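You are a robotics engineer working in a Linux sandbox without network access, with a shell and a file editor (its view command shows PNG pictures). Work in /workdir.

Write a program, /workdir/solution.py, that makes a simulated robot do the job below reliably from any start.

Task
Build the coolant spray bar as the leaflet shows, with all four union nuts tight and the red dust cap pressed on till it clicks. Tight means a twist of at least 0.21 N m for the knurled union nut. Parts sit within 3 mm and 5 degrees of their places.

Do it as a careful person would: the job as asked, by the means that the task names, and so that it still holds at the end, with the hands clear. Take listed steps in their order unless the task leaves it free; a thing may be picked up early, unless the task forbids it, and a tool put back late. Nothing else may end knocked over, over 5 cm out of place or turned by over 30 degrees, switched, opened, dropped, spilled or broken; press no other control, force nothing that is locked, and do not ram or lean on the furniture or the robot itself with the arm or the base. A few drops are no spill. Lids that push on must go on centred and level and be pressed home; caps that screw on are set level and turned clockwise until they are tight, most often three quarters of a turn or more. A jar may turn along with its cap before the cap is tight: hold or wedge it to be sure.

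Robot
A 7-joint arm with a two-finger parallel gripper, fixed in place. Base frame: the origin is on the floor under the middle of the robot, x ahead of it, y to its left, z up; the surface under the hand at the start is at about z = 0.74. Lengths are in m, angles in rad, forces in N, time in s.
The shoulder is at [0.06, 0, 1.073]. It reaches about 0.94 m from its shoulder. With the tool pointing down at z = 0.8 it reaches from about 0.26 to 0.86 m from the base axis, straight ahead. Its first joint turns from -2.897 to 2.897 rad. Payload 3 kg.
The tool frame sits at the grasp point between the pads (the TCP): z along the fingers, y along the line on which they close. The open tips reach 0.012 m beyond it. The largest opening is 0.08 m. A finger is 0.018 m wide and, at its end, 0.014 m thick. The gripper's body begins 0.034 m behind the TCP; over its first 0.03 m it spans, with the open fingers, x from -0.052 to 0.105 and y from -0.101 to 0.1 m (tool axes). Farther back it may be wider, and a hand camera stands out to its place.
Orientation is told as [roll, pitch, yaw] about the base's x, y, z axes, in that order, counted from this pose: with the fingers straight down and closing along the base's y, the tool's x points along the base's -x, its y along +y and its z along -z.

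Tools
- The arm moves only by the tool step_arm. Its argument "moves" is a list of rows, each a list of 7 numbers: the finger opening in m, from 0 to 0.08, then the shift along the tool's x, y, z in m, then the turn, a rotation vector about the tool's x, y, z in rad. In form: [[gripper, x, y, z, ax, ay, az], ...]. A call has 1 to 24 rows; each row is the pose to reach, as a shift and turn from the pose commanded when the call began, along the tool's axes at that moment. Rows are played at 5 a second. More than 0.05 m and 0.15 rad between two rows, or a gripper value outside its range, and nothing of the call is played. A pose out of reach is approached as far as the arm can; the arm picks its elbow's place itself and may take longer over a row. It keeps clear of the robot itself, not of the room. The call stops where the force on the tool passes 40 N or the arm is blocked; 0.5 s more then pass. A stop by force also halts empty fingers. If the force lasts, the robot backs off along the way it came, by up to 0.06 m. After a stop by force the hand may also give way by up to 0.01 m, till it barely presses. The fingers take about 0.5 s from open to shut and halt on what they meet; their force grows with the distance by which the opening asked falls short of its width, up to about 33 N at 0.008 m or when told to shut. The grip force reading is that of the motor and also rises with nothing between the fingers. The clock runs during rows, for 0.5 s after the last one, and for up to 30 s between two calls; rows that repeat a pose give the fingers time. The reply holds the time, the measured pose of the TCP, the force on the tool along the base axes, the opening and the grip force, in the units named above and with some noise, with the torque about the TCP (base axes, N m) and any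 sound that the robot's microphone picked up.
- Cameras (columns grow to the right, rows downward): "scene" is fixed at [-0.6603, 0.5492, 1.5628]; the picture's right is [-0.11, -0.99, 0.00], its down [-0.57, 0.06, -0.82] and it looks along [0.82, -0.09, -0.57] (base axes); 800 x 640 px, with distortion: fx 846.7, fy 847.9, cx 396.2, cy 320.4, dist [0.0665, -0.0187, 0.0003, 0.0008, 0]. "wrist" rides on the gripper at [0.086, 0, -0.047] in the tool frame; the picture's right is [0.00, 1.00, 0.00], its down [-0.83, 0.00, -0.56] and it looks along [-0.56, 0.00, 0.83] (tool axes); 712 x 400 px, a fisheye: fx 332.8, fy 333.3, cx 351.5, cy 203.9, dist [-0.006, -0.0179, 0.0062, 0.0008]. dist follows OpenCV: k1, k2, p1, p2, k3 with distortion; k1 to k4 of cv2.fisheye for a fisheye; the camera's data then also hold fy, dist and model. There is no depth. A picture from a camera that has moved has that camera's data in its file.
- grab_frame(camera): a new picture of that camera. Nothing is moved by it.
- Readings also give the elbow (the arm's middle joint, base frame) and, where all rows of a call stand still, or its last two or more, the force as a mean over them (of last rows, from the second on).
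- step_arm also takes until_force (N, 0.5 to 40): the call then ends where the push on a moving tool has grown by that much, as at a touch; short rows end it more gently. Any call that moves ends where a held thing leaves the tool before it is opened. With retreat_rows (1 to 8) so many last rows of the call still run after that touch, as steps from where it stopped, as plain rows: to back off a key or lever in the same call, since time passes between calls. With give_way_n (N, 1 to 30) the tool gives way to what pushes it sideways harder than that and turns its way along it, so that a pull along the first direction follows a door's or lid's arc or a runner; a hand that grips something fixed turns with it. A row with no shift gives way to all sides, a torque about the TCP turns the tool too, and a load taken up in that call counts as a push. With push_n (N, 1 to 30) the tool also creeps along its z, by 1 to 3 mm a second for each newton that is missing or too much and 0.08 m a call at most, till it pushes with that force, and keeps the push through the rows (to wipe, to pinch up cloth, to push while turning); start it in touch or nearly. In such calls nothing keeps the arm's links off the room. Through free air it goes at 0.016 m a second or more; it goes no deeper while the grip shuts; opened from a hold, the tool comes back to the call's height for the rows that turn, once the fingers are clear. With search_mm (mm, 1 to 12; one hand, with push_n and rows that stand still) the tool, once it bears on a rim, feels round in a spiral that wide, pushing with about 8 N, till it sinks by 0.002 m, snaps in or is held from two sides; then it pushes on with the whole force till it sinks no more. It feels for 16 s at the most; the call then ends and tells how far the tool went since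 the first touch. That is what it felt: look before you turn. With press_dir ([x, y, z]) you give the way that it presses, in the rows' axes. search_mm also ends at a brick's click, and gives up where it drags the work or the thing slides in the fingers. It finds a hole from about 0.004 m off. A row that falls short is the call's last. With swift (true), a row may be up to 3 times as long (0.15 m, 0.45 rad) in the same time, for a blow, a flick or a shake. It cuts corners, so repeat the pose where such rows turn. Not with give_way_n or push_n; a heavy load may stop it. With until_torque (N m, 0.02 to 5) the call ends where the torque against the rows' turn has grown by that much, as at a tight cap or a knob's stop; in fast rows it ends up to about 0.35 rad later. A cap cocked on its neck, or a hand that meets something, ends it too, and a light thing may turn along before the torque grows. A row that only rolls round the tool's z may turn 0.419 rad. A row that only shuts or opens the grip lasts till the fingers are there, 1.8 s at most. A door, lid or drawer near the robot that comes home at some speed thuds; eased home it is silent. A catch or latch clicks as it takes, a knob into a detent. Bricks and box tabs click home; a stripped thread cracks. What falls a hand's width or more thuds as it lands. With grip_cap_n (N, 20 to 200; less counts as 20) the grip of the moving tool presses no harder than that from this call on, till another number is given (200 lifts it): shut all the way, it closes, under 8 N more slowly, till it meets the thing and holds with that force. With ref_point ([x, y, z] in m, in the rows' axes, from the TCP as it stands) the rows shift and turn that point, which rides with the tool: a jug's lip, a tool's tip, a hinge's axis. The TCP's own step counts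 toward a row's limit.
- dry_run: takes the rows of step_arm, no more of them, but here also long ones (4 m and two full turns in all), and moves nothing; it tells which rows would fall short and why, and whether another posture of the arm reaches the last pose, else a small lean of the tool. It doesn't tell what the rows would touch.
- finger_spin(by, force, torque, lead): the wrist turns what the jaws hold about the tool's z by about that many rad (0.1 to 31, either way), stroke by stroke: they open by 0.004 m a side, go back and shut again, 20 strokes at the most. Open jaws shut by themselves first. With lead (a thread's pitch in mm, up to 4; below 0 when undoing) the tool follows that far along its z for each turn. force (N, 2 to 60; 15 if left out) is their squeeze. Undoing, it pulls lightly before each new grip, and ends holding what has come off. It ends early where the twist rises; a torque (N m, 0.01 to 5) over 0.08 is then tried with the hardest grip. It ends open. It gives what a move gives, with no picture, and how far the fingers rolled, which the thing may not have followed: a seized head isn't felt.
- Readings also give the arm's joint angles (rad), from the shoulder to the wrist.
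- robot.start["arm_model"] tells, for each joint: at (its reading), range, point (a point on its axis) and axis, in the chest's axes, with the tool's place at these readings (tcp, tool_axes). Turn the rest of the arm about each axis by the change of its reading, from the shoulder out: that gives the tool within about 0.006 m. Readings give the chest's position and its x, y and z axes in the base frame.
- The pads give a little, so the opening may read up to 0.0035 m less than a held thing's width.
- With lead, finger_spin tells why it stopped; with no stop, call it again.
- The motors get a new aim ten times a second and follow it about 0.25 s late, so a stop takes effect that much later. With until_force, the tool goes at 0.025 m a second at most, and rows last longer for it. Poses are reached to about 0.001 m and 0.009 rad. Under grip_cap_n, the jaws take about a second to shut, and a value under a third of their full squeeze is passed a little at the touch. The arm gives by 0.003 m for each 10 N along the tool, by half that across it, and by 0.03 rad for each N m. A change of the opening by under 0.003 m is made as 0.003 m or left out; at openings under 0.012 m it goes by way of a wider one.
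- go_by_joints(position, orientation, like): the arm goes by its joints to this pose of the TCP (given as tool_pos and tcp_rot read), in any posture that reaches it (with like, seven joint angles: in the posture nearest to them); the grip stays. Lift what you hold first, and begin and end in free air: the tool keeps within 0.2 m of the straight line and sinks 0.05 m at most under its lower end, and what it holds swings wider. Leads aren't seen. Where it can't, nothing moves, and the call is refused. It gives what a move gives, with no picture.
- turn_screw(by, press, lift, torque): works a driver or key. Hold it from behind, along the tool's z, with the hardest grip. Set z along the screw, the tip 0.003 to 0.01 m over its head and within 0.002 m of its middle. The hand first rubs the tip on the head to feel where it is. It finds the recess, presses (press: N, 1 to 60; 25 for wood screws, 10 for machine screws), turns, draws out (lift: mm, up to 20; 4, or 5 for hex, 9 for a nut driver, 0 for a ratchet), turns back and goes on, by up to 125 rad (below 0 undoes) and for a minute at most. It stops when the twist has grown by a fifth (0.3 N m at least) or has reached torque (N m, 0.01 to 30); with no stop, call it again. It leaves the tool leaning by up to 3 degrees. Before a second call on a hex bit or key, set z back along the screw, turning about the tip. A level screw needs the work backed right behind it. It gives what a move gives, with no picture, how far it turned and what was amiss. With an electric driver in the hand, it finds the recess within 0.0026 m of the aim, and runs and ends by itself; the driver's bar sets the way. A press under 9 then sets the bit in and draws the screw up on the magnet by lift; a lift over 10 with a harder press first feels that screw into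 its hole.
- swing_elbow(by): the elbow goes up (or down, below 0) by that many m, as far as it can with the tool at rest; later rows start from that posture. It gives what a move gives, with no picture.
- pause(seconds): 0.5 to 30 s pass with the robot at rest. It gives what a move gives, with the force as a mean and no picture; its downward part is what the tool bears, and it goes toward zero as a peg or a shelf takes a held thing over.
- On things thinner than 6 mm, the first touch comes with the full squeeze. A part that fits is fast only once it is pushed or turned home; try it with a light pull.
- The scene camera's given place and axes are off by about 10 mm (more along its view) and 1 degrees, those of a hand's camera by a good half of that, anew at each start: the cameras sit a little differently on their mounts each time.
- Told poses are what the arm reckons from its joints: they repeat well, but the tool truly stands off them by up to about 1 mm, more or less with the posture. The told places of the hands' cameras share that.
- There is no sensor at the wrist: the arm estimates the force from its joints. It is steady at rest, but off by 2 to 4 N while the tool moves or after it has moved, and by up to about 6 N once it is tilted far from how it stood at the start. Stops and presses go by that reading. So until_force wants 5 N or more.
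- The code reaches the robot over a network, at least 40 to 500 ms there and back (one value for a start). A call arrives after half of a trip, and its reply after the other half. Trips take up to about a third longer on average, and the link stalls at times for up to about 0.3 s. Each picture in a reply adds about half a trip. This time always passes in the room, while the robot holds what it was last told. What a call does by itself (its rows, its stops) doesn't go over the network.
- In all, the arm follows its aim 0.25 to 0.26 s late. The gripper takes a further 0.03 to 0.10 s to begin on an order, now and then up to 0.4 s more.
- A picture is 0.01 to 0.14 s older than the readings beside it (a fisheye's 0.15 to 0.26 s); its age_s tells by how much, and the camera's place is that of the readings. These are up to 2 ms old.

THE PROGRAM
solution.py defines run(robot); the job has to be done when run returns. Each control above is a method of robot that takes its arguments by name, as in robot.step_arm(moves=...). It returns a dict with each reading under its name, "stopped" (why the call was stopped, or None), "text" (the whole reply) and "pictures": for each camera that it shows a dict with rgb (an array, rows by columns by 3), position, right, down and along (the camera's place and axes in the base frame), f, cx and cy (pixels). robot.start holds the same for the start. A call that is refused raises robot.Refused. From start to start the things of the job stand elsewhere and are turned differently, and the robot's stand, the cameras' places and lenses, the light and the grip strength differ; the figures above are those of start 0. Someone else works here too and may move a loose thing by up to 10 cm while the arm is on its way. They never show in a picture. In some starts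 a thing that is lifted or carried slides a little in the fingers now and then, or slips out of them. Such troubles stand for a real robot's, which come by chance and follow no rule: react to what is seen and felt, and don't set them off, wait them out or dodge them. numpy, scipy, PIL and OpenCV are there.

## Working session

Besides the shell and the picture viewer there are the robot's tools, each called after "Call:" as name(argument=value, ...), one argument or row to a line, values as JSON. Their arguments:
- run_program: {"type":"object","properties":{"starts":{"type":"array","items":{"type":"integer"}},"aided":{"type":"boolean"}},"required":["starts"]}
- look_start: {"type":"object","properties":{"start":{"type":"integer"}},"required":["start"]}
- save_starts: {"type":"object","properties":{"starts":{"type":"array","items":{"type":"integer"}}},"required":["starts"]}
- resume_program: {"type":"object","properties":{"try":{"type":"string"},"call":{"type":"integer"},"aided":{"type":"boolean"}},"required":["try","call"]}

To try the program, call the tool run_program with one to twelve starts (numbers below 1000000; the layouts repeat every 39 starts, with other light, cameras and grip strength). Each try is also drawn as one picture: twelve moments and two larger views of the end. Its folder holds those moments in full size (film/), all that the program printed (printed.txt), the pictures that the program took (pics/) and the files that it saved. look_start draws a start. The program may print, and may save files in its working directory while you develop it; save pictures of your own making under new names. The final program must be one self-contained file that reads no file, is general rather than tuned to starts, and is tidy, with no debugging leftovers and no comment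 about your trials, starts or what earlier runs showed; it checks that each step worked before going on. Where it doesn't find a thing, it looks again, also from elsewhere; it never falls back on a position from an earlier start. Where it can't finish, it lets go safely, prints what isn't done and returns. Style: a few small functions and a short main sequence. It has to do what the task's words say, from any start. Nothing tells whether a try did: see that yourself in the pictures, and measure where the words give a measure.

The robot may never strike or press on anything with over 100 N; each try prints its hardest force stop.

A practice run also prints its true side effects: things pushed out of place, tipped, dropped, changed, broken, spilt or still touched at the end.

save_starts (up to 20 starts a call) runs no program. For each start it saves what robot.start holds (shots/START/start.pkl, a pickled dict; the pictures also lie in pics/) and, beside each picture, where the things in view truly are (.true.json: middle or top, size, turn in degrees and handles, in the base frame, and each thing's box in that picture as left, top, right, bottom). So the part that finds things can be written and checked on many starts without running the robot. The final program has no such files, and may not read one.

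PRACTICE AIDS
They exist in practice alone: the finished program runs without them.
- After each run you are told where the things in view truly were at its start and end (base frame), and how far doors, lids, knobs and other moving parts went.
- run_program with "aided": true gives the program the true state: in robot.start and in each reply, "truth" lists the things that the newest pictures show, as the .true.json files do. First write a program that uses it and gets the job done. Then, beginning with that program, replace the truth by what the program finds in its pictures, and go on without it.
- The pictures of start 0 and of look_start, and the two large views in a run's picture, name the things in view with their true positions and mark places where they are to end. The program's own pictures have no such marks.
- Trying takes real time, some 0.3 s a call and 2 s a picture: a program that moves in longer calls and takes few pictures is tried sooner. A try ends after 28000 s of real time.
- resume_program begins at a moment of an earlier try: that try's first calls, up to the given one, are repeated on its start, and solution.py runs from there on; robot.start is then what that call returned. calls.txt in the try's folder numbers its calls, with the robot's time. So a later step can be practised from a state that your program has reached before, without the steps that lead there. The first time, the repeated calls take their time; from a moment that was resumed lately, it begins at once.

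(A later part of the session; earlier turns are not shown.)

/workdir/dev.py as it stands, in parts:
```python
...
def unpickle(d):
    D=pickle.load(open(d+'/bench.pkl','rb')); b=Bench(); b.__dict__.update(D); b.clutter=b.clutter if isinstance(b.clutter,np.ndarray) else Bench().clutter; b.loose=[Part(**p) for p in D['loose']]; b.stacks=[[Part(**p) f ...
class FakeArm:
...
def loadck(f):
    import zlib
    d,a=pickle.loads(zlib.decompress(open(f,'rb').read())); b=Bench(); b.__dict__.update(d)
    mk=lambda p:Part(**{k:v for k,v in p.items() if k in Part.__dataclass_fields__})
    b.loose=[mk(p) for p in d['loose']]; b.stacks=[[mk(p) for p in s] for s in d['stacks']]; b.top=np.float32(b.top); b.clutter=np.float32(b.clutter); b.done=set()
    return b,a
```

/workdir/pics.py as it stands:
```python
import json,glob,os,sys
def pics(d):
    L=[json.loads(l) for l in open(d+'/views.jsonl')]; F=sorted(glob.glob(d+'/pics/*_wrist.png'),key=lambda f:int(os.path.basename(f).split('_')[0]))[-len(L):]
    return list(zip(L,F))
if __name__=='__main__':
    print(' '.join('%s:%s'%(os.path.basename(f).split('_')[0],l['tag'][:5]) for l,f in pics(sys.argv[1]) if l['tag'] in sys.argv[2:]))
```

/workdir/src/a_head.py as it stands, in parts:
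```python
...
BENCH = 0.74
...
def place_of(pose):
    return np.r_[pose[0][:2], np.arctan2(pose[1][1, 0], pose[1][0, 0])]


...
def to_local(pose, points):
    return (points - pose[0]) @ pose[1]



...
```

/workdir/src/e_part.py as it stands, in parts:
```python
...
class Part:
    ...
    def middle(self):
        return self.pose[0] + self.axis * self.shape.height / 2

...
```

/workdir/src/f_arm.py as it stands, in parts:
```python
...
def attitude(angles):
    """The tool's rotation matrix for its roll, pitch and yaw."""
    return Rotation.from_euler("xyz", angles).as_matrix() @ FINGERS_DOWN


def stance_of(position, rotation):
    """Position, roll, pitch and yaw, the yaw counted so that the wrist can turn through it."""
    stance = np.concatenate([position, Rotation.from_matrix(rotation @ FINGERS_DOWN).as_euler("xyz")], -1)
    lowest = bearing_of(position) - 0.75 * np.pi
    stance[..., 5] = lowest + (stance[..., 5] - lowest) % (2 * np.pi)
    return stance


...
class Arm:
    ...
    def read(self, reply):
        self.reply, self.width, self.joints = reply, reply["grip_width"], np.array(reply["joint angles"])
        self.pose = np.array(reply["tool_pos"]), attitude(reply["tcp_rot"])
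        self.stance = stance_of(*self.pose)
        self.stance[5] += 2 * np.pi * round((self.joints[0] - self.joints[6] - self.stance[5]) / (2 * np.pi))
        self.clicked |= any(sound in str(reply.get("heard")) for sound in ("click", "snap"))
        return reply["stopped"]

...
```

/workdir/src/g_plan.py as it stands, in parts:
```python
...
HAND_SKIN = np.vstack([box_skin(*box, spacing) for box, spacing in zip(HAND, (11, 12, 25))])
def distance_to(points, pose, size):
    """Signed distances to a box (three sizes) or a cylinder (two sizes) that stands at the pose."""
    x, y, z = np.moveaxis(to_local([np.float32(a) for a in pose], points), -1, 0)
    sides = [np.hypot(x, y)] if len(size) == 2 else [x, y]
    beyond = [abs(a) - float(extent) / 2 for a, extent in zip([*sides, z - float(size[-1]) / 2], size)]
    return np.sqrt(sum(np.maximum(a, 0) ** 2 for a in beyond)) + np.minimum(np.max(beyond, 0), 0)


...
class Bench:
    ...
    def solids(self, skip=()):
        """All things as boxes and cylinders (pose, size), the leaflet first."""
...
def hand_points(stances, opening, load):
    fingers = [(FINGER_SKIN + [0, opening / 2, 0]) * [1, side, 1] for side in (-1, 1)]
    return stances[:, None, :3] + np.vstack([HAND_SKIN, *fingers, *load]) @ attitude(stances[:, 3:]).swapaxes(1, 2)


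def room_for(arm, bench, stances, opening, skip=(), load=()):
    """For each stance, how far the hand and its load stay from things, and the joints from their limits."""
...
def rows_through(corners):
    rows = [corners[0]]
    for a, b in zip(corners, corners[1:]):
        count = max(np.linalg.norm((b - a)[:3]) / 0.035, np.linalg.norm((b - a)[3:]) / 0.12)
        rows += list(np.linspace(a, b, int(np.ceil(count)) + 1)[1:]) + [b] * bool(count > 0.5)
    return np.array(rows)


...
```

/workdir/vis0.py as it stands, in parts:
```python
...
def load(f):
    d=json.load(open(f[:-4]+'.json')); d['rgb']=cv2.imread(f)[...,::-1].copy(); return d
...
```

```bash
cd /workdir && cat > tmp/t20.py <<'E'
exec(open('/workdir/dev.py').read())
def report(ck,stance,opening,skipnear):
    b,a=loadck(ck)
    skip=[p for p in b.loose if np.linalg.norm(p.middle[:2]-skipnear)<.012]
    P=hand_points(stance[None],opening,())[0]; L=to_local((stance[:3],attitude(stance[3:])),P)
    print('bench',(P[:,2].min()-BENCH)*1e3)
    for k,(pose,size) in enumerate(b.solids(skip)):
        d=distance_to(np.float32(P),pose,size)
        if d.min()<.006: print(k,np.round(size,3),np.round(d.min()*1e3,1),(L[d.argmin()]*1e3).round(),P[d.argmin()])
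    for p in skip:
        print('part',p.middle,p.axis, to_local((stance[:3],attitude(stance[3:])),p.middle)*1e3)
    print(place_of(b.bar))
for d,tag in(('runs/042_start14',),('runs/042_start11',)) if 0 else []: pass
import pics as PP
for d,near in(('runs/042_start14',[.52,.519]),('runs/042_start11',[.639,.393])):
    for l,f in PP.pics(d):
        if l['tag']=='pick' and np.linalg.norm(np.subtract(l['p'][:2],near))<.01: print(f,l['p'],stance_of(np.array(l['p']),np.array(l['R'])))
s=None
E
python3 tmp/t20.py; ls runs/042_start11/ck* runs/042_start14/ck* | tr '\n' ' '; grep -h "  seated" runs/042*/log.txt | python3 -c "
import sys,re,collections
D=collections.defaultdict(list)
for l in sys.stdin:
    m=re.search(r'seated (\w+) (NO)? *\[(.*?)\] f([\d.]+) +TRUE \[(.*?)\] t(\d+)',l)
    if m:
        z=float(m[5].split(',')[2]); D[m[1],int(m[6]) if int(m[6])>3 else 0,z].append(m[4][2:]+('N' if m[2] else ''))
for k in sorted(D): print(k,' '.join(sorted(D[k])))
"
```

```text
runs/042_start14/pics/581_wrist.png [0.5191, 0.5193, 0.8237] [ 0.5191  0.5193  0.8237 -0.002   0.419   2.211 ]
runs/042_start14/pics/602_wrist.png [0.5191, 0.5193, 0.8224] [0.5191 0.5193 0.8224 0.003  0.419  2.236 ]
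runs/042_start14/pics/621_wrist.png [0.5189, 0.5194, 0.8224] [0.5189 0.5194 0.8224 0.004  0.417  2.229 ]
runs/042_start14/pics/641_wrist.png [0.5186, 0.5199, 0.8224] [0.5186 0.5199 0.8224 0.004  0.349  2.236 ]
runs/042_start11/pics/881_wrist.png [0.6389, 0.3921, 0.823] [ 0.6389  0.3921  0.823  -0.005   0.768  -1.29  ]
runs/042_start11/ck_213.bin runs/042_start11/ck_238.bin runs/042_start11/ck_257.bin runs/042_start11/ck_268.bin runs/042_start11/ck_279.bin runs/042_start11/ck_300.bin runs/042_start11/ck_310.bin runs/042_start11/ck_333.bin runs/042_start11/ck_351.bin runs/042_start11/ck_397.bin runs/042_start11/ck_486.bin runs/042_start11/ck_576.bin runs/042_start11/ck_598.bin runs/042_start11/ck_619.bin runs/042_start11/ck_668.bin runs/042_start11/ck_697.bin runs/042_start11/ck_723.bin runs/042_start14/ck_195.bin runs/042_start14/ck_205.bin runs/042_start14/ck_215.bin runs/042_start14/ck_260.bin runs/042_start14/ck_282.bin runs/042_start14/ck_299.bin runs/042_start14/ck_410.bin runs/042_start14/ck_526.bin runs/042_start14/ck_546.bin runs/042_start14/ck_565.bin runs/042_start14/ck_584.bin runs/042_start14/ck_629.bin ('cap', 0, 834.0) 50 57 60 60 67
('cap', 0, 835.0) 48 54 58 61 62 63 76
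('jet', 0, 810.0) 00N 00N 00N 00N 00N 00N 00N 02N 04N 06N 10N 11N 36 45 45 49 51 52 54 55 55 56 57 57 58 58 58 58 58 58 59 59 59 59 60 60 60 61 61 61 62 62 62 62 62 62 63 63 63 64 65 65 65 66 66 66 67 67 67 67 67 67 67 68 68 68 68 68 69 69 69 69 70 71 71 71 72 72 72 74 77 82
('jet', 23, 812.0) 24N 40
('jet', 24, 812.0) 37
('jet', 102, 786.0) 00N 00N 00N 00N 00N 00N
('nut', 0, 795.0) 46 46 46 47 48 48 48 49 50 50 51 51 51 52 52 52 52 53 53 53 54 54 56 57
('nut', 0, 801.0) 46 49 51 52 52 52 52 53 53 53 54 54 55 55 55 55 55 55 55 55 56 56 56 56 57 57 62 67 69
('strainer', 0, 790.0) 53 54 56 57 57 59 59 60 61 62 62 62 62 62 62 63 63 63 63 64 64 65 65 66 66 66 66 67 67 67 69 69 70 72 74 74 79 80 82
('tail', 0, 819.0) 00N 00N 21N 30N 30N 42 45 45 45 46 46 48 49 50 51 52 53 53 56 60 60 61 62 62 64 64 64 65 66 68 68 71 74
('tail', 96, 747.0) 09N 13N 22N 23N 26N 30N
('tail', 96, 748.0) 15N 16N 22N 22N 26N 31N
('valve', 0, 790.0) 00N 45 53 58 59 60 61 62 62 64 64 65 66 67 68
```

View /workdir/runs/042_start16/film/05_816s.png

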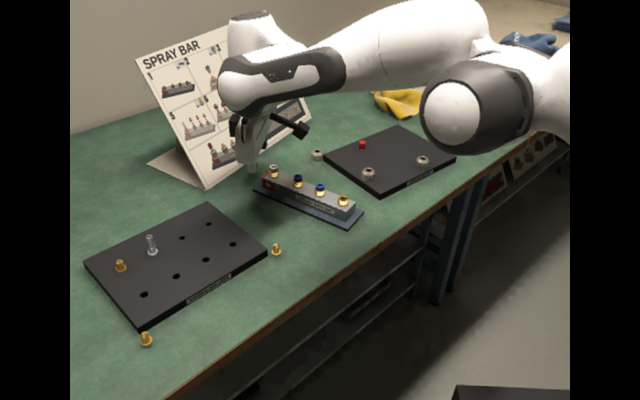

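```bash
cd /workdir && cat > tmp/t20.py <<'E'
exec(open('/workdir/dev.py').read())
def report(b,stance,opening,skipnear,extra=()):
    b.loose+=list(extra)
    skip=[p for p in b.loose if np.linalg.norm(p.middle[:2]-skipnear)<.015]
    P=hand_points(stance[None],opening,())[0]; L=to_local((stance[:3],attitude(stance[3:])),P)
    k=P[:,2].argmin(); print('bench',(P[k,2]-BENCH)*1e3,L[k]*1e3, 'hand',(P[:len(HAND_SKIN),2].min()-BENCH)*1e3)
    for k,(pose,size) in enumerate(b.solids(skip)):
        d=distance_to(np.float32(P),pose,size)
        if d.min()<.008: print(k,np.round(size,3),np.round(d.min()*1e3,1),(L[d.argmin()]*1e3).round(),P[d.argmin()])
    for p in skip:
        print('part',p.middle,p.axis, to_local((stance[:3],attitude(stance[3:])),p.middle)*1e3)
    print(place_of(b.bar))
b,a=loadck('runs/042_start14/ck_546.bin'); report(b,np.array([.5198,.5186,.7583,0,.419,2.236]),.0245,[.516,.523])
report(b,np.array([.5199,.5192,.7557,0,.349,2.236]),.0245,[.516,.523])
b,a=loadck('runs/042_start11/ck_723.bin'); report(b,np.array([.6393,.3929,.76,0,.768,-1.29]),.0368,[.636,.404])
print('--- start 3')
b=unpickle('runs/042_start3') ; D=pickle.load(open('runs/042_start3/fail.pkl','rb')); b,a=loadck('runs/042_start3/ck_497.bin'); arm=FakeArm(3)
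for z in(.849,.88,.95):
    s=np.array([0.5184,0.4146,z,-0.002,-0.943,0.0]); g=np.array([0.6026,0.572,max(z,.8431),0.0,0.0,2.0071])
    R=rows_through([s,g]); gap,room=room_for(arm,b,R,.037); print((gap*1e3).round(),room.round(2))
print('--- start 14')
b,a=loadck('runs/042_start14/ck_629.bin'); arm=FakeArm(14)
E
python3 tmp/t20.py; grep -n "travel" runs/042_start3/log.txt | head -4;  sed -n '/CK 629/,$p' runs/042_start14/log.txt | cut -c1-250; python3 - <<'E'
import json
for l in list(open('/workdir/runs/042_start14/views.jsonl'))[-4:]:
    d=json.loads(l); print(d['tag'],d['p'],d['R'])
E
```

```text
bench 3.6764206266431954 [ -9.   -12.25  12.  ] hand 37.759908496596495
1 [0.26  0.2   0.018] 4.3 [-10.  40.  -8.] [0.4805 0.5035 0.7615]
3 [0.244 0.072 0.008] 3.4 [  9. -17.  12.] [0.5412 0.5187 0.751 ]
14 [0.018 0.024] 7.3 [-33.  -5. -36.] [0.4963 0.5571 0.7778]
part [0.5161 0.5231 0.7482] [ 0.5924 -0.7685  0.2419] [-9.4715  0.1157  6.8732]
[ 0.6233  0.4285 -0.8239]
bench 1.3457939380111528 [ -9.   -12.25  12.  ] hand 38.24512237895017
1 [0.26  0.2   0.018] 3.0 [-10.  40.  -8.] [0.4807 0.5039 0.7598]
3 [0.244 0.072 0.008] 0.1 [  9. -26.  12.] [0.5483 0.5255 0.7475]
part [0.5161 0.5231 0.7482] [ 0.5924 -0.7685  0.2419] [-7.6928  0.5647  5.2159]
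[ 0.6233  0.4285 -0.8239]
bench 5.1160997261521235 [ -9.  -18.4  12. ] hand 22.96981926302355
2 [0.26  0.2   0.018] 5.0 [-33.  48. -36.] [0.6988 0.3593 0.763 ]
[0.5917 0.4525 0.3119]
--- start 3
[16. 14. 14. 16. 16. 16. 16. 14. 16. 22. 22. 18. 16. 16. 16. 13.  4. -2.  3.  9.  9.] [0.43 0.34 0.26 0.21 0.23 0.28 0.35 0.43 0.52 0.64 0.76 0.88 1.   0.98 0.94 0.89 0.84 0.78 0.72 0.64 0.64]
[-1000.    28.    28.    28.    28.    28.    28.    28.    28.    28.    28.    28.    28.    28.    28.    28.    28.    28.    28.    28.    28.] [0.   0.38 0.32 0.28 0.29 0.34 0.4  0.48 0.58 0.69 0.82 0.93 1.05 1.04 0.99 0.94 0.89 0.83 0.76 0.68 0.68]
[-1000. -1000. -1000.    28.    28.    28.    28.    28.    28.    28.    28.    28.    28.    28.    28.    28.    28.    28.    28.    28.    28.] [-1.   -1.    0.02  0.45  0.44  0.49  0.55  0.61  0.71  0.82  0.94  1.05  1.17  1.15  1.1   1.04  0.98  0.91  0.84  0.75  0.75]
--- start 14
263: 1478   ! travel [0.5184, 0.4146, 0.849, -0.002, -0.943, 0.0] [0.6026, 0.572, 0.8431, 0.0, 0.0, 2.0071] 0.037000000000000005
272: 1481   ! travel [0.5182, 0.4149, 0.88, -0.002, -0.943, 0.0] [0.6026, 0.572, 0.8431, 0.0, 0.0, 2.0071] 0.037000000000000005
281: 1484   ! travel [0.5186, 0.4146, 0.89, -0.002, -0.943, 0.0] [0.6026, 0.572, 0.8431, 0.0, 0.0, 2.0071] 0.037000000000000005
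290: 1487   ! travel [0.5186, 0.4148, 0.9001, -0.002, -0.943, 0.0] [0.6026, 0.572, 0.8431, 0.0, 0.0, 2.0071] 0.037000000000000005
 2153 CK 629 ('place', 'tail', 0)
 2153 PICK tail [283.2, 537.9, 747.7] t96 f0.58 -> port w11.0 pitch [-24.  72.] t 1436.0
 2155   posture 19 [ 0.28  0.53  0.82  0.   -0.42  0.84] err [-0.5 -0.5 -0.7] q [ 1.23  0.66  0.14  1.81  2.37 -0.41 -1.98] plan [ 1.52  0.49 -0.37  2.33 -0.4  -0.05  0.79]
 2157   refit tail [282.4, 536.3, 747.7] t96 f0.56  TRUE [283.0, 538.0, 747.0] t96
 2159   posture 1 [ 0.28  0.53  0.82 -0.   -0.42  0.84] err [-0.2  0.1  0.1] q [ 1.23  0.66  0.14  1.81  2.37 -0.4  -1.97] plan [ 1.53  0.49 -0.38  2.34 -0.38 -0.06  0.77]
 2160   lower 0.7637 left -0.0 t1449.0 [0.2786, 0.5333, 0.7637] F[1.7, -0.2, -0.4] w0.0185 []
 2161   lower 0.7557 left 0.3 t1450.5 [0.2788, 0.5331, 0.756] F[0.8, 0.4, -0.8] w0.0185 []
 2163   picked [-21.6, -0.6, 16.1] 72 t1453.2 [0.2787, 0.5327, 0.7763] F[0.2, 2.0, -2.3] w0.0108 []
 2163 INSERT 1453.2
 2166   ! insert Refused('row 1 steps farther than a row can; nothing moved')
 2166 BACK_OFF 1455.5
 2167 PUT_DOWN 1456.9
 2168   posture 7 [0.28 0.5  0.83 0.   0.   1.05] err [21.1 21.4 38.6] q [ 1.09  0.63  0.14  1.66  2.86 -0.57 -2.68] plan [ 1.17  0.4  -0.    2.23  0.    0.52  0.12]
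 2173   lower 0.7665 left 0.6 t1464.8 [0.2977, 0.5259, 0.7671] F[0.2, -0.5, -1.8] w0.0108 []
 2175   lower 0.7585 left -0.6 t1466.8 [0.297, 0.526, 0.7579] F[0.9, 0.0, 0.3] w0.0108 ["stopped in row 5: the force on the tool changed by as much as was asked; the commanded pose now lies on the row's line, as far along as the tool got"]
 2178   posture 7 [0.3  0.53 0.83 0.   0.   1.05] err [-3.2 -3.8  3.3] q [ 1.08  0.73  0.16  1.61  2.85 -0.56 -2.7 ] plan [ 1.14  0.48 -0.    2.1   0.    0.56  0.1 ]
 2181   posture 18 [0.3  0.53 0.83 0.   0.   2.79] err [-1.  -4.3  1.8] q [ 1.    0.74  0.24  1.61  2.82 -0.57 -2.82] plan [ 1.15  0.48 -0.    2.11  0.    0.56 -1.65]
 2184 inspect [0.2998 0.5284] ['tail [299.4, 529.6, 747.7] t96 f0.63']
 2184   done put_down None
 2184   done back_off None
 2184 end 1476.3
is_seated [0.6816, 0.3601, 0.8428] [[-0.17139681705539456, -0.9663125466970817, 0.19199789894444141], [-0.6396694616236656, 0.2573680397457756, 0.7242821770439383], [-0.7492970779132729, 0.001324467144616981, -0.6622326893301276]]
pick [0.2796, 0.5338, 0.8219] [[-0.6090442510754435, -0.7442192417287732, 0.2742313265704737], [-0.6808380778963121, 0.6679254215147442, 0.3005580525968421], [-0.40684716039122976, -0.0036539752326597563, -0.9134889361927663]]
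i 0.2998 0.5284 [0.2974, 0.526, 0.8303] [[-0.545764694434383, -0.825352998999767, 0.14468353517603505], [-0.7946751014920228, 0.564576734175769, 0.2230349620487022], [-0.26576753258738645, 0.006748204910453845, -0.9640135270590857]]
i 0.2998 0.5284 [0.2971, 0.5247, 0.8289] [[-0.4558484653807306, -0.8832222482689113, 0.11009376355109063], [-0.8529915518745642, 0.46883396020983553, 0.22934718263930298], [-0.2541802294448887, 0.010638511022364253, -0.9670983574810639]]
```

```bash
cd /workdir && wc -l src/*.py && cat build.sh mk.sh ck.sh lg.sh
```

```text
   86 src/a_head.py
   93 src/b_shape.py
  153 src/c_view.py
  102 src/d_big.py
  119 src/e_part.py
  129 src/f_arm.py
  178 src/g_plan.py
  158 src/h_survey.py
  178 src/i_grasp.py
  290 src/j_steps.py
  104 src/k_main.py
 1590 total
#!/bin/bash
# build.sh [dev files...] : solution.py = src + given dev files
cd /workdir; cat src/*.py "$@" > solution.py; python3 -c "import ast;ast.parse(open('solution.py').read())" && wc -l solution.py
#!/bin/bash
cd /workdir; ./build.sh devhook.py devhook2.py devhook3.py "$@"
#!/bin/bash
# ck.sh runs/X/ck_N.bin [more dev files]: dev build that resumes from a checkpoint
cd /workdir; echo "CK='$(base64 -w0 $1)'" > tmp/ckdata.py; shift; ./mk.sh tmp/ckdata.py "$@"
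#!/bin/bash
# lg.sh dir [from-pattern] : compact log
grep -v "^ *[0-9]* inspect\|posture\|elbow" $1/log.txt | sed -e 's/stopped in row [0-9]*: the force on the tool changed by as much as was asked[^"]*/TOUCH/' -e 's/; the commanded pose[^]]*//' -e 's/^ *[0-9]* //' -e 's/, /,/g' | sed -e "s/stopped in row [0-9]*: //" | grep -v "^ *done \(insert\|tighten\|is_seated True\|recover\)" | awk -v p="${2:-.}" '$0~p{f=1} f' | cut -c1-${W:-230}
```

```bash
cd /workdir && cat src/a_head.py src/b_shape.py src/c_view.py
```

```text
"""Builds the coolant spray bar with a 7-joint arm and its wrist camera.

Lengths are in metres, except in the part drawings, which are in millimetres.
A pose is a pair (position, rotation matrix) in the robot's base frame.
"""
from collections import Counter
from contextlib import suppress
from copy import copy
from dataclasses import dataclass

import cv2
import numpy as np
from scipy.spatial.transform import Rotation

MM = 1e-3
UP = np.array([0.0, 0.0, 1.0])
BENCH = 0.74
BOARD_SIZE = np.array([0.26, 0.2, 0.018])
BLOCK_SIZE = np.array([0.216, 0.04, 0.038])
PLATE_SIZE = np.array([0.244, 0.072, 0.008])
LEAFLET_SIZE = np.array([0.42, 0.134, 0.265])
PORTS = np.array([[x, 0, 0.052] for x in (-0.088, -0.024, 0.032, 0.088)])
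STACKS = [["valve", "tail", "nut", "cap"]] + [["strainer", "jet", "nut"]] * 3
SHOULDER = np.array([0.06, 0.0, 1.073])
CAMERA = (np.array([0.086, 0.0, -0.047]), np.array([[0, -0.8268, -0.5625], [1, 0, 0], [0, -0.5625, 0.8268]]))
FINGERS_DOWN = np.diag([-1.0, 1.0, -1.0])
FINGERTIP = 0.012
WIDE_OPEN = 0.08
NUT_TORQUE = 0.21
ALL_ROUND = np.radians(np.arange(0, 360, 15))
# Boxes (lowest and highest corner, mm) in the tool frame; a finger's y counts from its pad.
FINGER = [((-9, 0, -6), (9, 14, 12)), ((-10, 8, -34), (10, 28, -8))]
HAND = [((-33, -101, -74), (33, 101, -36)), ((33, -40, -95), (103, 40, -45)), ((-92, -45, -150), (45, 45, -106))]


class Trouble(Exception):
    """A step did not work out."""


class BarMoved(Trouble):
    """The bar has to be found anew."""


def turn(vector):
    return Rotation.from_rotvec(vector).as_matrix()


def about(axis, angle):
    return turn(np.multiply.outer(angle, np.eye(3)[axis]))


def angle_between(a, b):
    return Rotation.from_matrix(a @ np.swapaxes(b, -1, -2)).magnitude()


def unit(v):
    return v / (np.linalg.norm(v, axis=-1, keepdims=True) + 1e-12)


def grid(*axes):
    return np.stack(np.meshgrid(*axes, indexing="ij"), -1).reshape(-1, len(axes))


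def flat_pose(x, y, yaw):
    return np.array([x, y, BENCH]), about(2, yaw)


def place_of(pose):
    return np.r_[pose[0][:2], np.arctan2(pose[1][1, 0], pose[1][0, 0])]


def to_world(pose, points):
    return pose[0] + points @ pose[1].T


def to_local(pose, points):
    return (points - pose[0]) @ pose[1]



def compose(outer, inner):
    return to_world(outer, inner[0]), outer[1] @ inner[1]


def relative(outer, pose):
    return to_local(outer, pose[0]), outer[1].T @ pose[1]

# ---------------------------------------------------------------- shapes

# Half sections (radius, height in mm) of the turned parts: round the outside from foot to top, then back inside.
INSERT = [(0, 0), (5.8, 0.5), (6.1, 13), (8.8, 13), (8.8, 22), (6, 22), (5.4, 17.6), (0, 17.6)]
FLANGE = [(0, 0), (4.5, 0), (4.5, 3.6), (9, 3.6), (9, 6.3), (6, 6.3)]
SECTIONS = {
    "port": [(10.9, -14), (10.9, -1), (9.9, 0), (6.7, 0), (6.2, -14)],
    "valve": INSERT,
    "strainer": INSERT,
    "tail": FLANGE + [(6, 38), (4.9, 43), (3.8, 43), (3.8, 10), (0, 10)],
    "jet": FLANGE + [(6, 20.3), (3.15, 24.35), (0, 24.35)],
    "nut": [(12, 0), (14, 0), (14, 4), (15, 4), (15, 18.2), (11.1, 23), (6.5, 23), (6.5, 20.2), (12, 20.2)],
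    "cap": [(6.3, 0), (8.7, 0), (8.7, 1.5), (8.1, 1.5), (7.7, 18), (0, 18), (0, 16), (6.3, 16)],
}


def polygon_edges(corners, spacing=0.006):
    points, tangents = [], []
    for a, b in zip(corners, np.roll(corners, -1, 0)):
        count = int(np.linalg.norm(b - a) / spacing)
        points.append(np.linspace(a, b, count + 2)[1:-1])
        tangents.append(np.tile(unit(b - a), (count, 1)))
    return np.vstack(points), np.vstack(tangents)


def top_edges(size):
    return polygon_edges(np.array([[-1, -1, 2], [1, -1, 2], [1, 1, 2], [-1, 1, 2]]) * size / 2)


def board_outline(eye):
    return top_edges(BOARD_SIZE)


def leaflet_outline(eye):
    return polygon_edges(np.array([[-0.5, 0, 0], [0.5, 0, 0], [0.5, 1, 1], [-0.5, 1, 1]]) * LEAFLET_SIZE, 0.012)


def sight_lines(points, eye):
    return points[:, None] + unit(eye - points)[:, None] * np.geomspace(0.7, 60, 36)[:, None] * MM


def revolve(profile, angles):
    return np.stack([profile[:, 0] * np.cos(angles), profile[:, 0] * np.sin(angles), profile[:, 1]], 1)


class Turned:
    """A solid of revolution about its z axis, with the edges that it shows to an eye."""

    def __init__(self, section):
        self.section = np.array(section) * MM
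        self.radius, self.height = self.section.max(0)
        sides = unit(np.roll(self.section, -1, 0) - self.section)
        sharp = ((sides * np.roll(sides, 1, 0)).sum(1) < 0.9) & (self.section[:, 0] > 0)
        counts = (self.section[sharp, 0] * 2 * np.pi / (1.5 * MM)).astype(int)
        angles = np.concatenate([np.linspace(0, 2 * np.pi, count, endpoint=False) for count in counts])
        self.rims = (revolve(np.repeat(self.section[sharp], counts, 0), angles),
                     np.c_[-np.sin(angles), np.cos(angles), 0 * angles])
        profile, slopes = polygon_edges(self.section, 1.2 * MM)
        self.flanks = profile[slopes[:, 1] > 0.1], slopes[slopes[:, 1] > 0.1]
        self.solid = np.zeros((1000, 200), np.uint8)
        cv2.fillPoly(self.solid, [np.int32(self.section * 1e4 + [0, 200.5])], 1)
        self.solid = cv2.erode(self.solid, np.ones((3, 3)))

    def lowest(self, tilt):
        return (self.section @ [-abs(np.sin(tilt)), np.cos(tilt)]).min()

    def contains(self, points):
        radius = np.clip(np.hypot(points[..., 0], points[..., 1]) * 1e4 + 0.5, 0, 199)
        return self.solid[np.clip(points[..., 2] * 1e4 + 200.5, 0, 999).astype(int), radius.astype(int)] > 0

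    def __call__(self, eye):
        profile, slopes = self.flanks
        graze = (profile[:, 0] + slopes[:, 0] / slopes[:, 1] * (eye[2] - profile[:, 1])) / np.hypot(*eye[:2])
        profile, slopes, graze = (a[abs(graze) < 1] for a in (profile, slopes, graze))
        sides = [np.arctan2(eye[1], eye[0]) + sign * np.arccos(graze) for sign in (-1, 1)]
        points, tangents = map(np.vstack, zip(self.rims, *[(revolve(profile, a), revolve(slopes, a)) for a in sides]))
        shown = ~self.contains(sight_lines(points, eye)).any(1)
        return points[shown], tangents[shown]


SHAPES = {kind: Turned(section) for kind, section in SECTIONS.items()}


def bar_outline(eye):
    pieces = [top_edges(BLOCK_SIZE), top_edges(PLATE_SIZE)]
    for port in PORTS:
        points, tangents = SHAPES["port"](eye - port)
        pieces.append((points + port, tangents))
    points, tangents = map(np.vstack, zip(*pieces))
    lines = sight_lines(points, eye)
    hidden = (abs(lines) < BLOCK_SIZE * [0.5, 0.5, 1]).all(2).any(1)
    return points[~hidden], tangents[~hidden]

# ---------------------------------------------------------------- pictures

class View:
    """A wrist picture, balanced on the green bench, with its camera."""

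    def __init__(self, picture, tool, opening, mount):
        self.focal = np.array([picture["f"], picture["fy"]])
        self.centre = np.array([picture["cx"], picture["cy"]])
        self.lens = np.r_[picture["dist"][::-1], 1.0]
        self.tool = tool
        self.set_mount(mount)
        self.read_colours(picture["rgb"].astype(np.float32))
        self.mask_fingers(opening)

    def set_mount(self, mount):
        self.pose = compose(compose(self.tool, CAMERA), (mount[:3], turn(mount[3:])))

    def read_colours(self, rgb):
        green = rgb[..., 1] > 1.1 * np.maximum(rgb[..., 0], rgb[..., 2]) + 3
        bench = np.median(rgb[green], 0) if green.sum() > 2000 else np.array([125, 150, 125])
        self.image = (rgb * np.array([123, 150, 128]) / bench).astype(np.float32)
        red, self.light, blue = np.moveaxis(cv2.GaussianBlur(self.image, (0, 0), 0.9) + 6, 2, 0)
        red, blue = np.log(red / self.light), np.log(blue / self.light)
        grey = (abs(red) < 0.16) & (abs(blue) < 0.2)
        self.colour = {"green": (red < -0.09) & (blue < -0.06),
                       "blue": (blue > 0.2) & (red < -0.1),
                       "brass": (red > 0.02) & (red < 0.45) & (blue < -0.25),
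                       "red": (red > 0.45) & (blue > -0.4)}
        self.colour["plain"] = grey & ~self.colour["green"]
        self.colour["dark"] = self.colour["plain"] & (self.light < 135)
        self.colour["pale"] = self.colour["plain"] & (self.light > 135)
        smooth = np.sqrt(cv2.GaussianBlur(self.image, (0, 0), 0.8) + 6)
        gx, gy = (cv2.Sobel(smooth, -1, *d, scale=1 / 8) for d in ((1, 0), (0, 1)))
        xx, yy, xy = (gx * gx).sum(2), (gy * gy).sum(2), (gx * gy).sum(2)
        self.grain = np.dstack([xx - yy, 2 * xy]) / (xx + yy + 0.04)[..., None]
        self.soft_grain = cv2.GaussianBlur(self.grain, (0, 0), 1.2)

    def mask_fingers(self, opening):
        rows, columns = np.indices(self.light.shape)
        self.clear = np.hypot(columns - self.centre[0], rows - self.centre[1]) < 340
        self.clear[:3], self.clear[-3:] = False, False
        boxes = [(grid(*zip(low, high)) * MM + [0, opening / 2, 0]) * [1, side, 1]
                 for low, high in FINGER for side in (-1, 1)]
        self.clear &= ~self.covered([to_world(self.tool, box) for box in boxes])

    def covered(self, clouds):
        """The pixels that these clouds of points cover."""
        mask = np.zeros(self.light.shape, np.uint8)
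        for points in clouds:
            ahead = points[unit(to_local(self.pose, points))[:, 2] > 0.1]
            if len(ahead):
                cv2.fillConvexPoly(mask, cv2.convexHull(np.int32(self.project(ahead).round())), 1)
        return cv2.dilate(mask, np.ones((5, 5))) > 0

    def without(self, clouds):
        view = copy(self)
        view.clear = self.clear & ~self.covered(clouds)
        return view

    def project(self, points):
        p = to_local(self.pose, points)
        radius = np.hypot(p[..., 0], p[..., 1]) + 1e-12
        angle = np.minimum(np.arctan2(radius, p[..., 2]), 1.5)
        scale = angle * np.polyval(self.lens, angle ** 2) / radius
        return p[..., :2] * scale[..., None] * self.focal + self.centre

    def on_plane(self, pixels, height):
        p = (pixels - self.centre) / self.focal
        angle = radius = np.linalg.norm(p, axis=-1, keepdims=True) + 1e-12
        for _ in range(6):
            angle = radius / np.polyval(self.lens, angle ** 2)
        ray = np.concatenate([p * np.sin(angle) / radius, np.cos(angle)], -1) @ self.pose[1].T
        return self.pose[0] + ray * (height - self.pose[0][2]) / np.minimum(ray[..., 2:], -1e-3)

    def normals(self, points, tangents):
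        pixels = self.project(points)
        along = unit(self.project(points + 1e-4 * tangents) - pixels)
        return pixels, along[..., ::-1] * [-1, 1]


def sample(image, pixels, how=cv2.INTER_LINEAR):
    """The image's values at the pixels, zero outside."""
    table = np.float32(pixels).reshape(len(pixels), -1, 2)
    values = cv2.remap(np.asarray(image, np.float32), table, None, how)
    return values.reshape(pixels.shape[:-1] + image.shape[2:])


def agreement(grain, pixels, normals):
    """1 where the picture has an edge across the normal, 0 where it is plain."""
    x, y = normals[..., 0], normals[..., 1]
    grain = sample(grain, pixels)
    return grain[..., 0] * (x * x - y * y) + grain[..., 1] * 2 * x * y


def nearest_edges(view, pixels, normals, reach):
    """Offsets along the normals to the nearest clear edges, and their weights."""
    steps = np.arange(-reach - 1, reach + 1.1, 0.5)
    lines = pixels[:, None] + normals[:, None] * steps[:, None]
    aside = normals[:, None, ::-1] * [1, -1]
    profile = sum(sample(view.image, lines + k * aside, cv2.INTER_CUBIC) for k in (-1, 0, 1)) / 3
    slope = np.linalg.norm(profile[:, 2:] - profile[:, :-2], axis=2)
    before, here, after, steps = slope[:, :-2], slope[:, 1:-1], slope[:, 2:], steps[2:-2]
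    strength = np.maximum(agreement(view.grain, lines[:, 2:-2], normals[:, None]), 0)
    merit = ((here > before) & (here >= after)) * strength * here ** 0.3
    merit = merit * np.exp(-(steps / reach) ** 2 * 1.5)
    best = np.arange(len(pixels)), merit.argmax(1)
    bend = np.minimum(before[best] - 2 * here[best] + after[best], -1e-6)
    offsets = steps[best[1]] + np.clip(0.25 * (before[best] - after[best]) / bend, -0.5, 0.5)
    return offsets, strength[best] * (merit[best] > 0)


def find_outline(view, outline, pose, reach):
    """The outline's points in sight, with the pixel, normal and weight of each one's edge."""
    points, tangents = outline(to_local(pose, view.pose[0]))
    pixels, normals = view.normals(to_world(pose, points), tangents @ pose[1].T)
    seen = sample(view.clear, pixels) > 0.9 if len(points) else np.zeros(0, bool)
    if not seen.any():
        return points[seen], pixels[seen], normals[seen], np.zeros(0), np.zeros(0)
    points, pixels, normals = points[seen], pixels[seen], normals[seen]
    offsets, weights = nearest_edges(view, pixels, normals, reach)
    return points, pixels + normals * offsets[:, None], normals, weights, offsets


def edge_hits(views, outline, pose):
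    """For each outline point in sight, how well an edge in the picture lies on it (0 to 1)."""
    found = [find_outline(view, outline, pose, 2) for view in views]
    return np.concatenate([weights * np.exp(-(offsets / 1.2) ** 2) for *_, weights, offsets in found])


def align(views, outline, pose_of, start, spread, reaches=(5, 3, 2, 2)):
    """The parameters for pose_of, near start, that lay the outline on the pictures' edges."""
    x, nudges = np.array(start, float), 1e-5 * np.eye(len(start))
    for reach in reaches:
        pose = pose_of(x)
        found = [find_outline(view, outline, pose, reach) for view in views]
        weights = np.concatenate([f[3] for f in found])

        def misses(y):
            pose = pose_of(y)
            return np.concatenate([((view.project(to_world(pose, points)) - edges) * normals).sum(1)
                                   for view, (points, edges, normals, *_) in zip(views, found)])

        miss = misses(x)
        slopes = np.stack([(misses(x + nudge) - miss) / 1e-5 for nudge in nudges], 1)
        prior, step = np.diag(1 / np.square(spread)), np.zeros(len(x))
        for _ in range(6):
            trust = slopes.T * weights / (1 + ((miss + slopes @ step) / (0.3 * reach)) ** 2)
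            step = -np.linalg.solve(trust @ slopes + prior, trust @ miss + prior @ (x - start))
        x = x + step
    pose_of(x)
    return x
```

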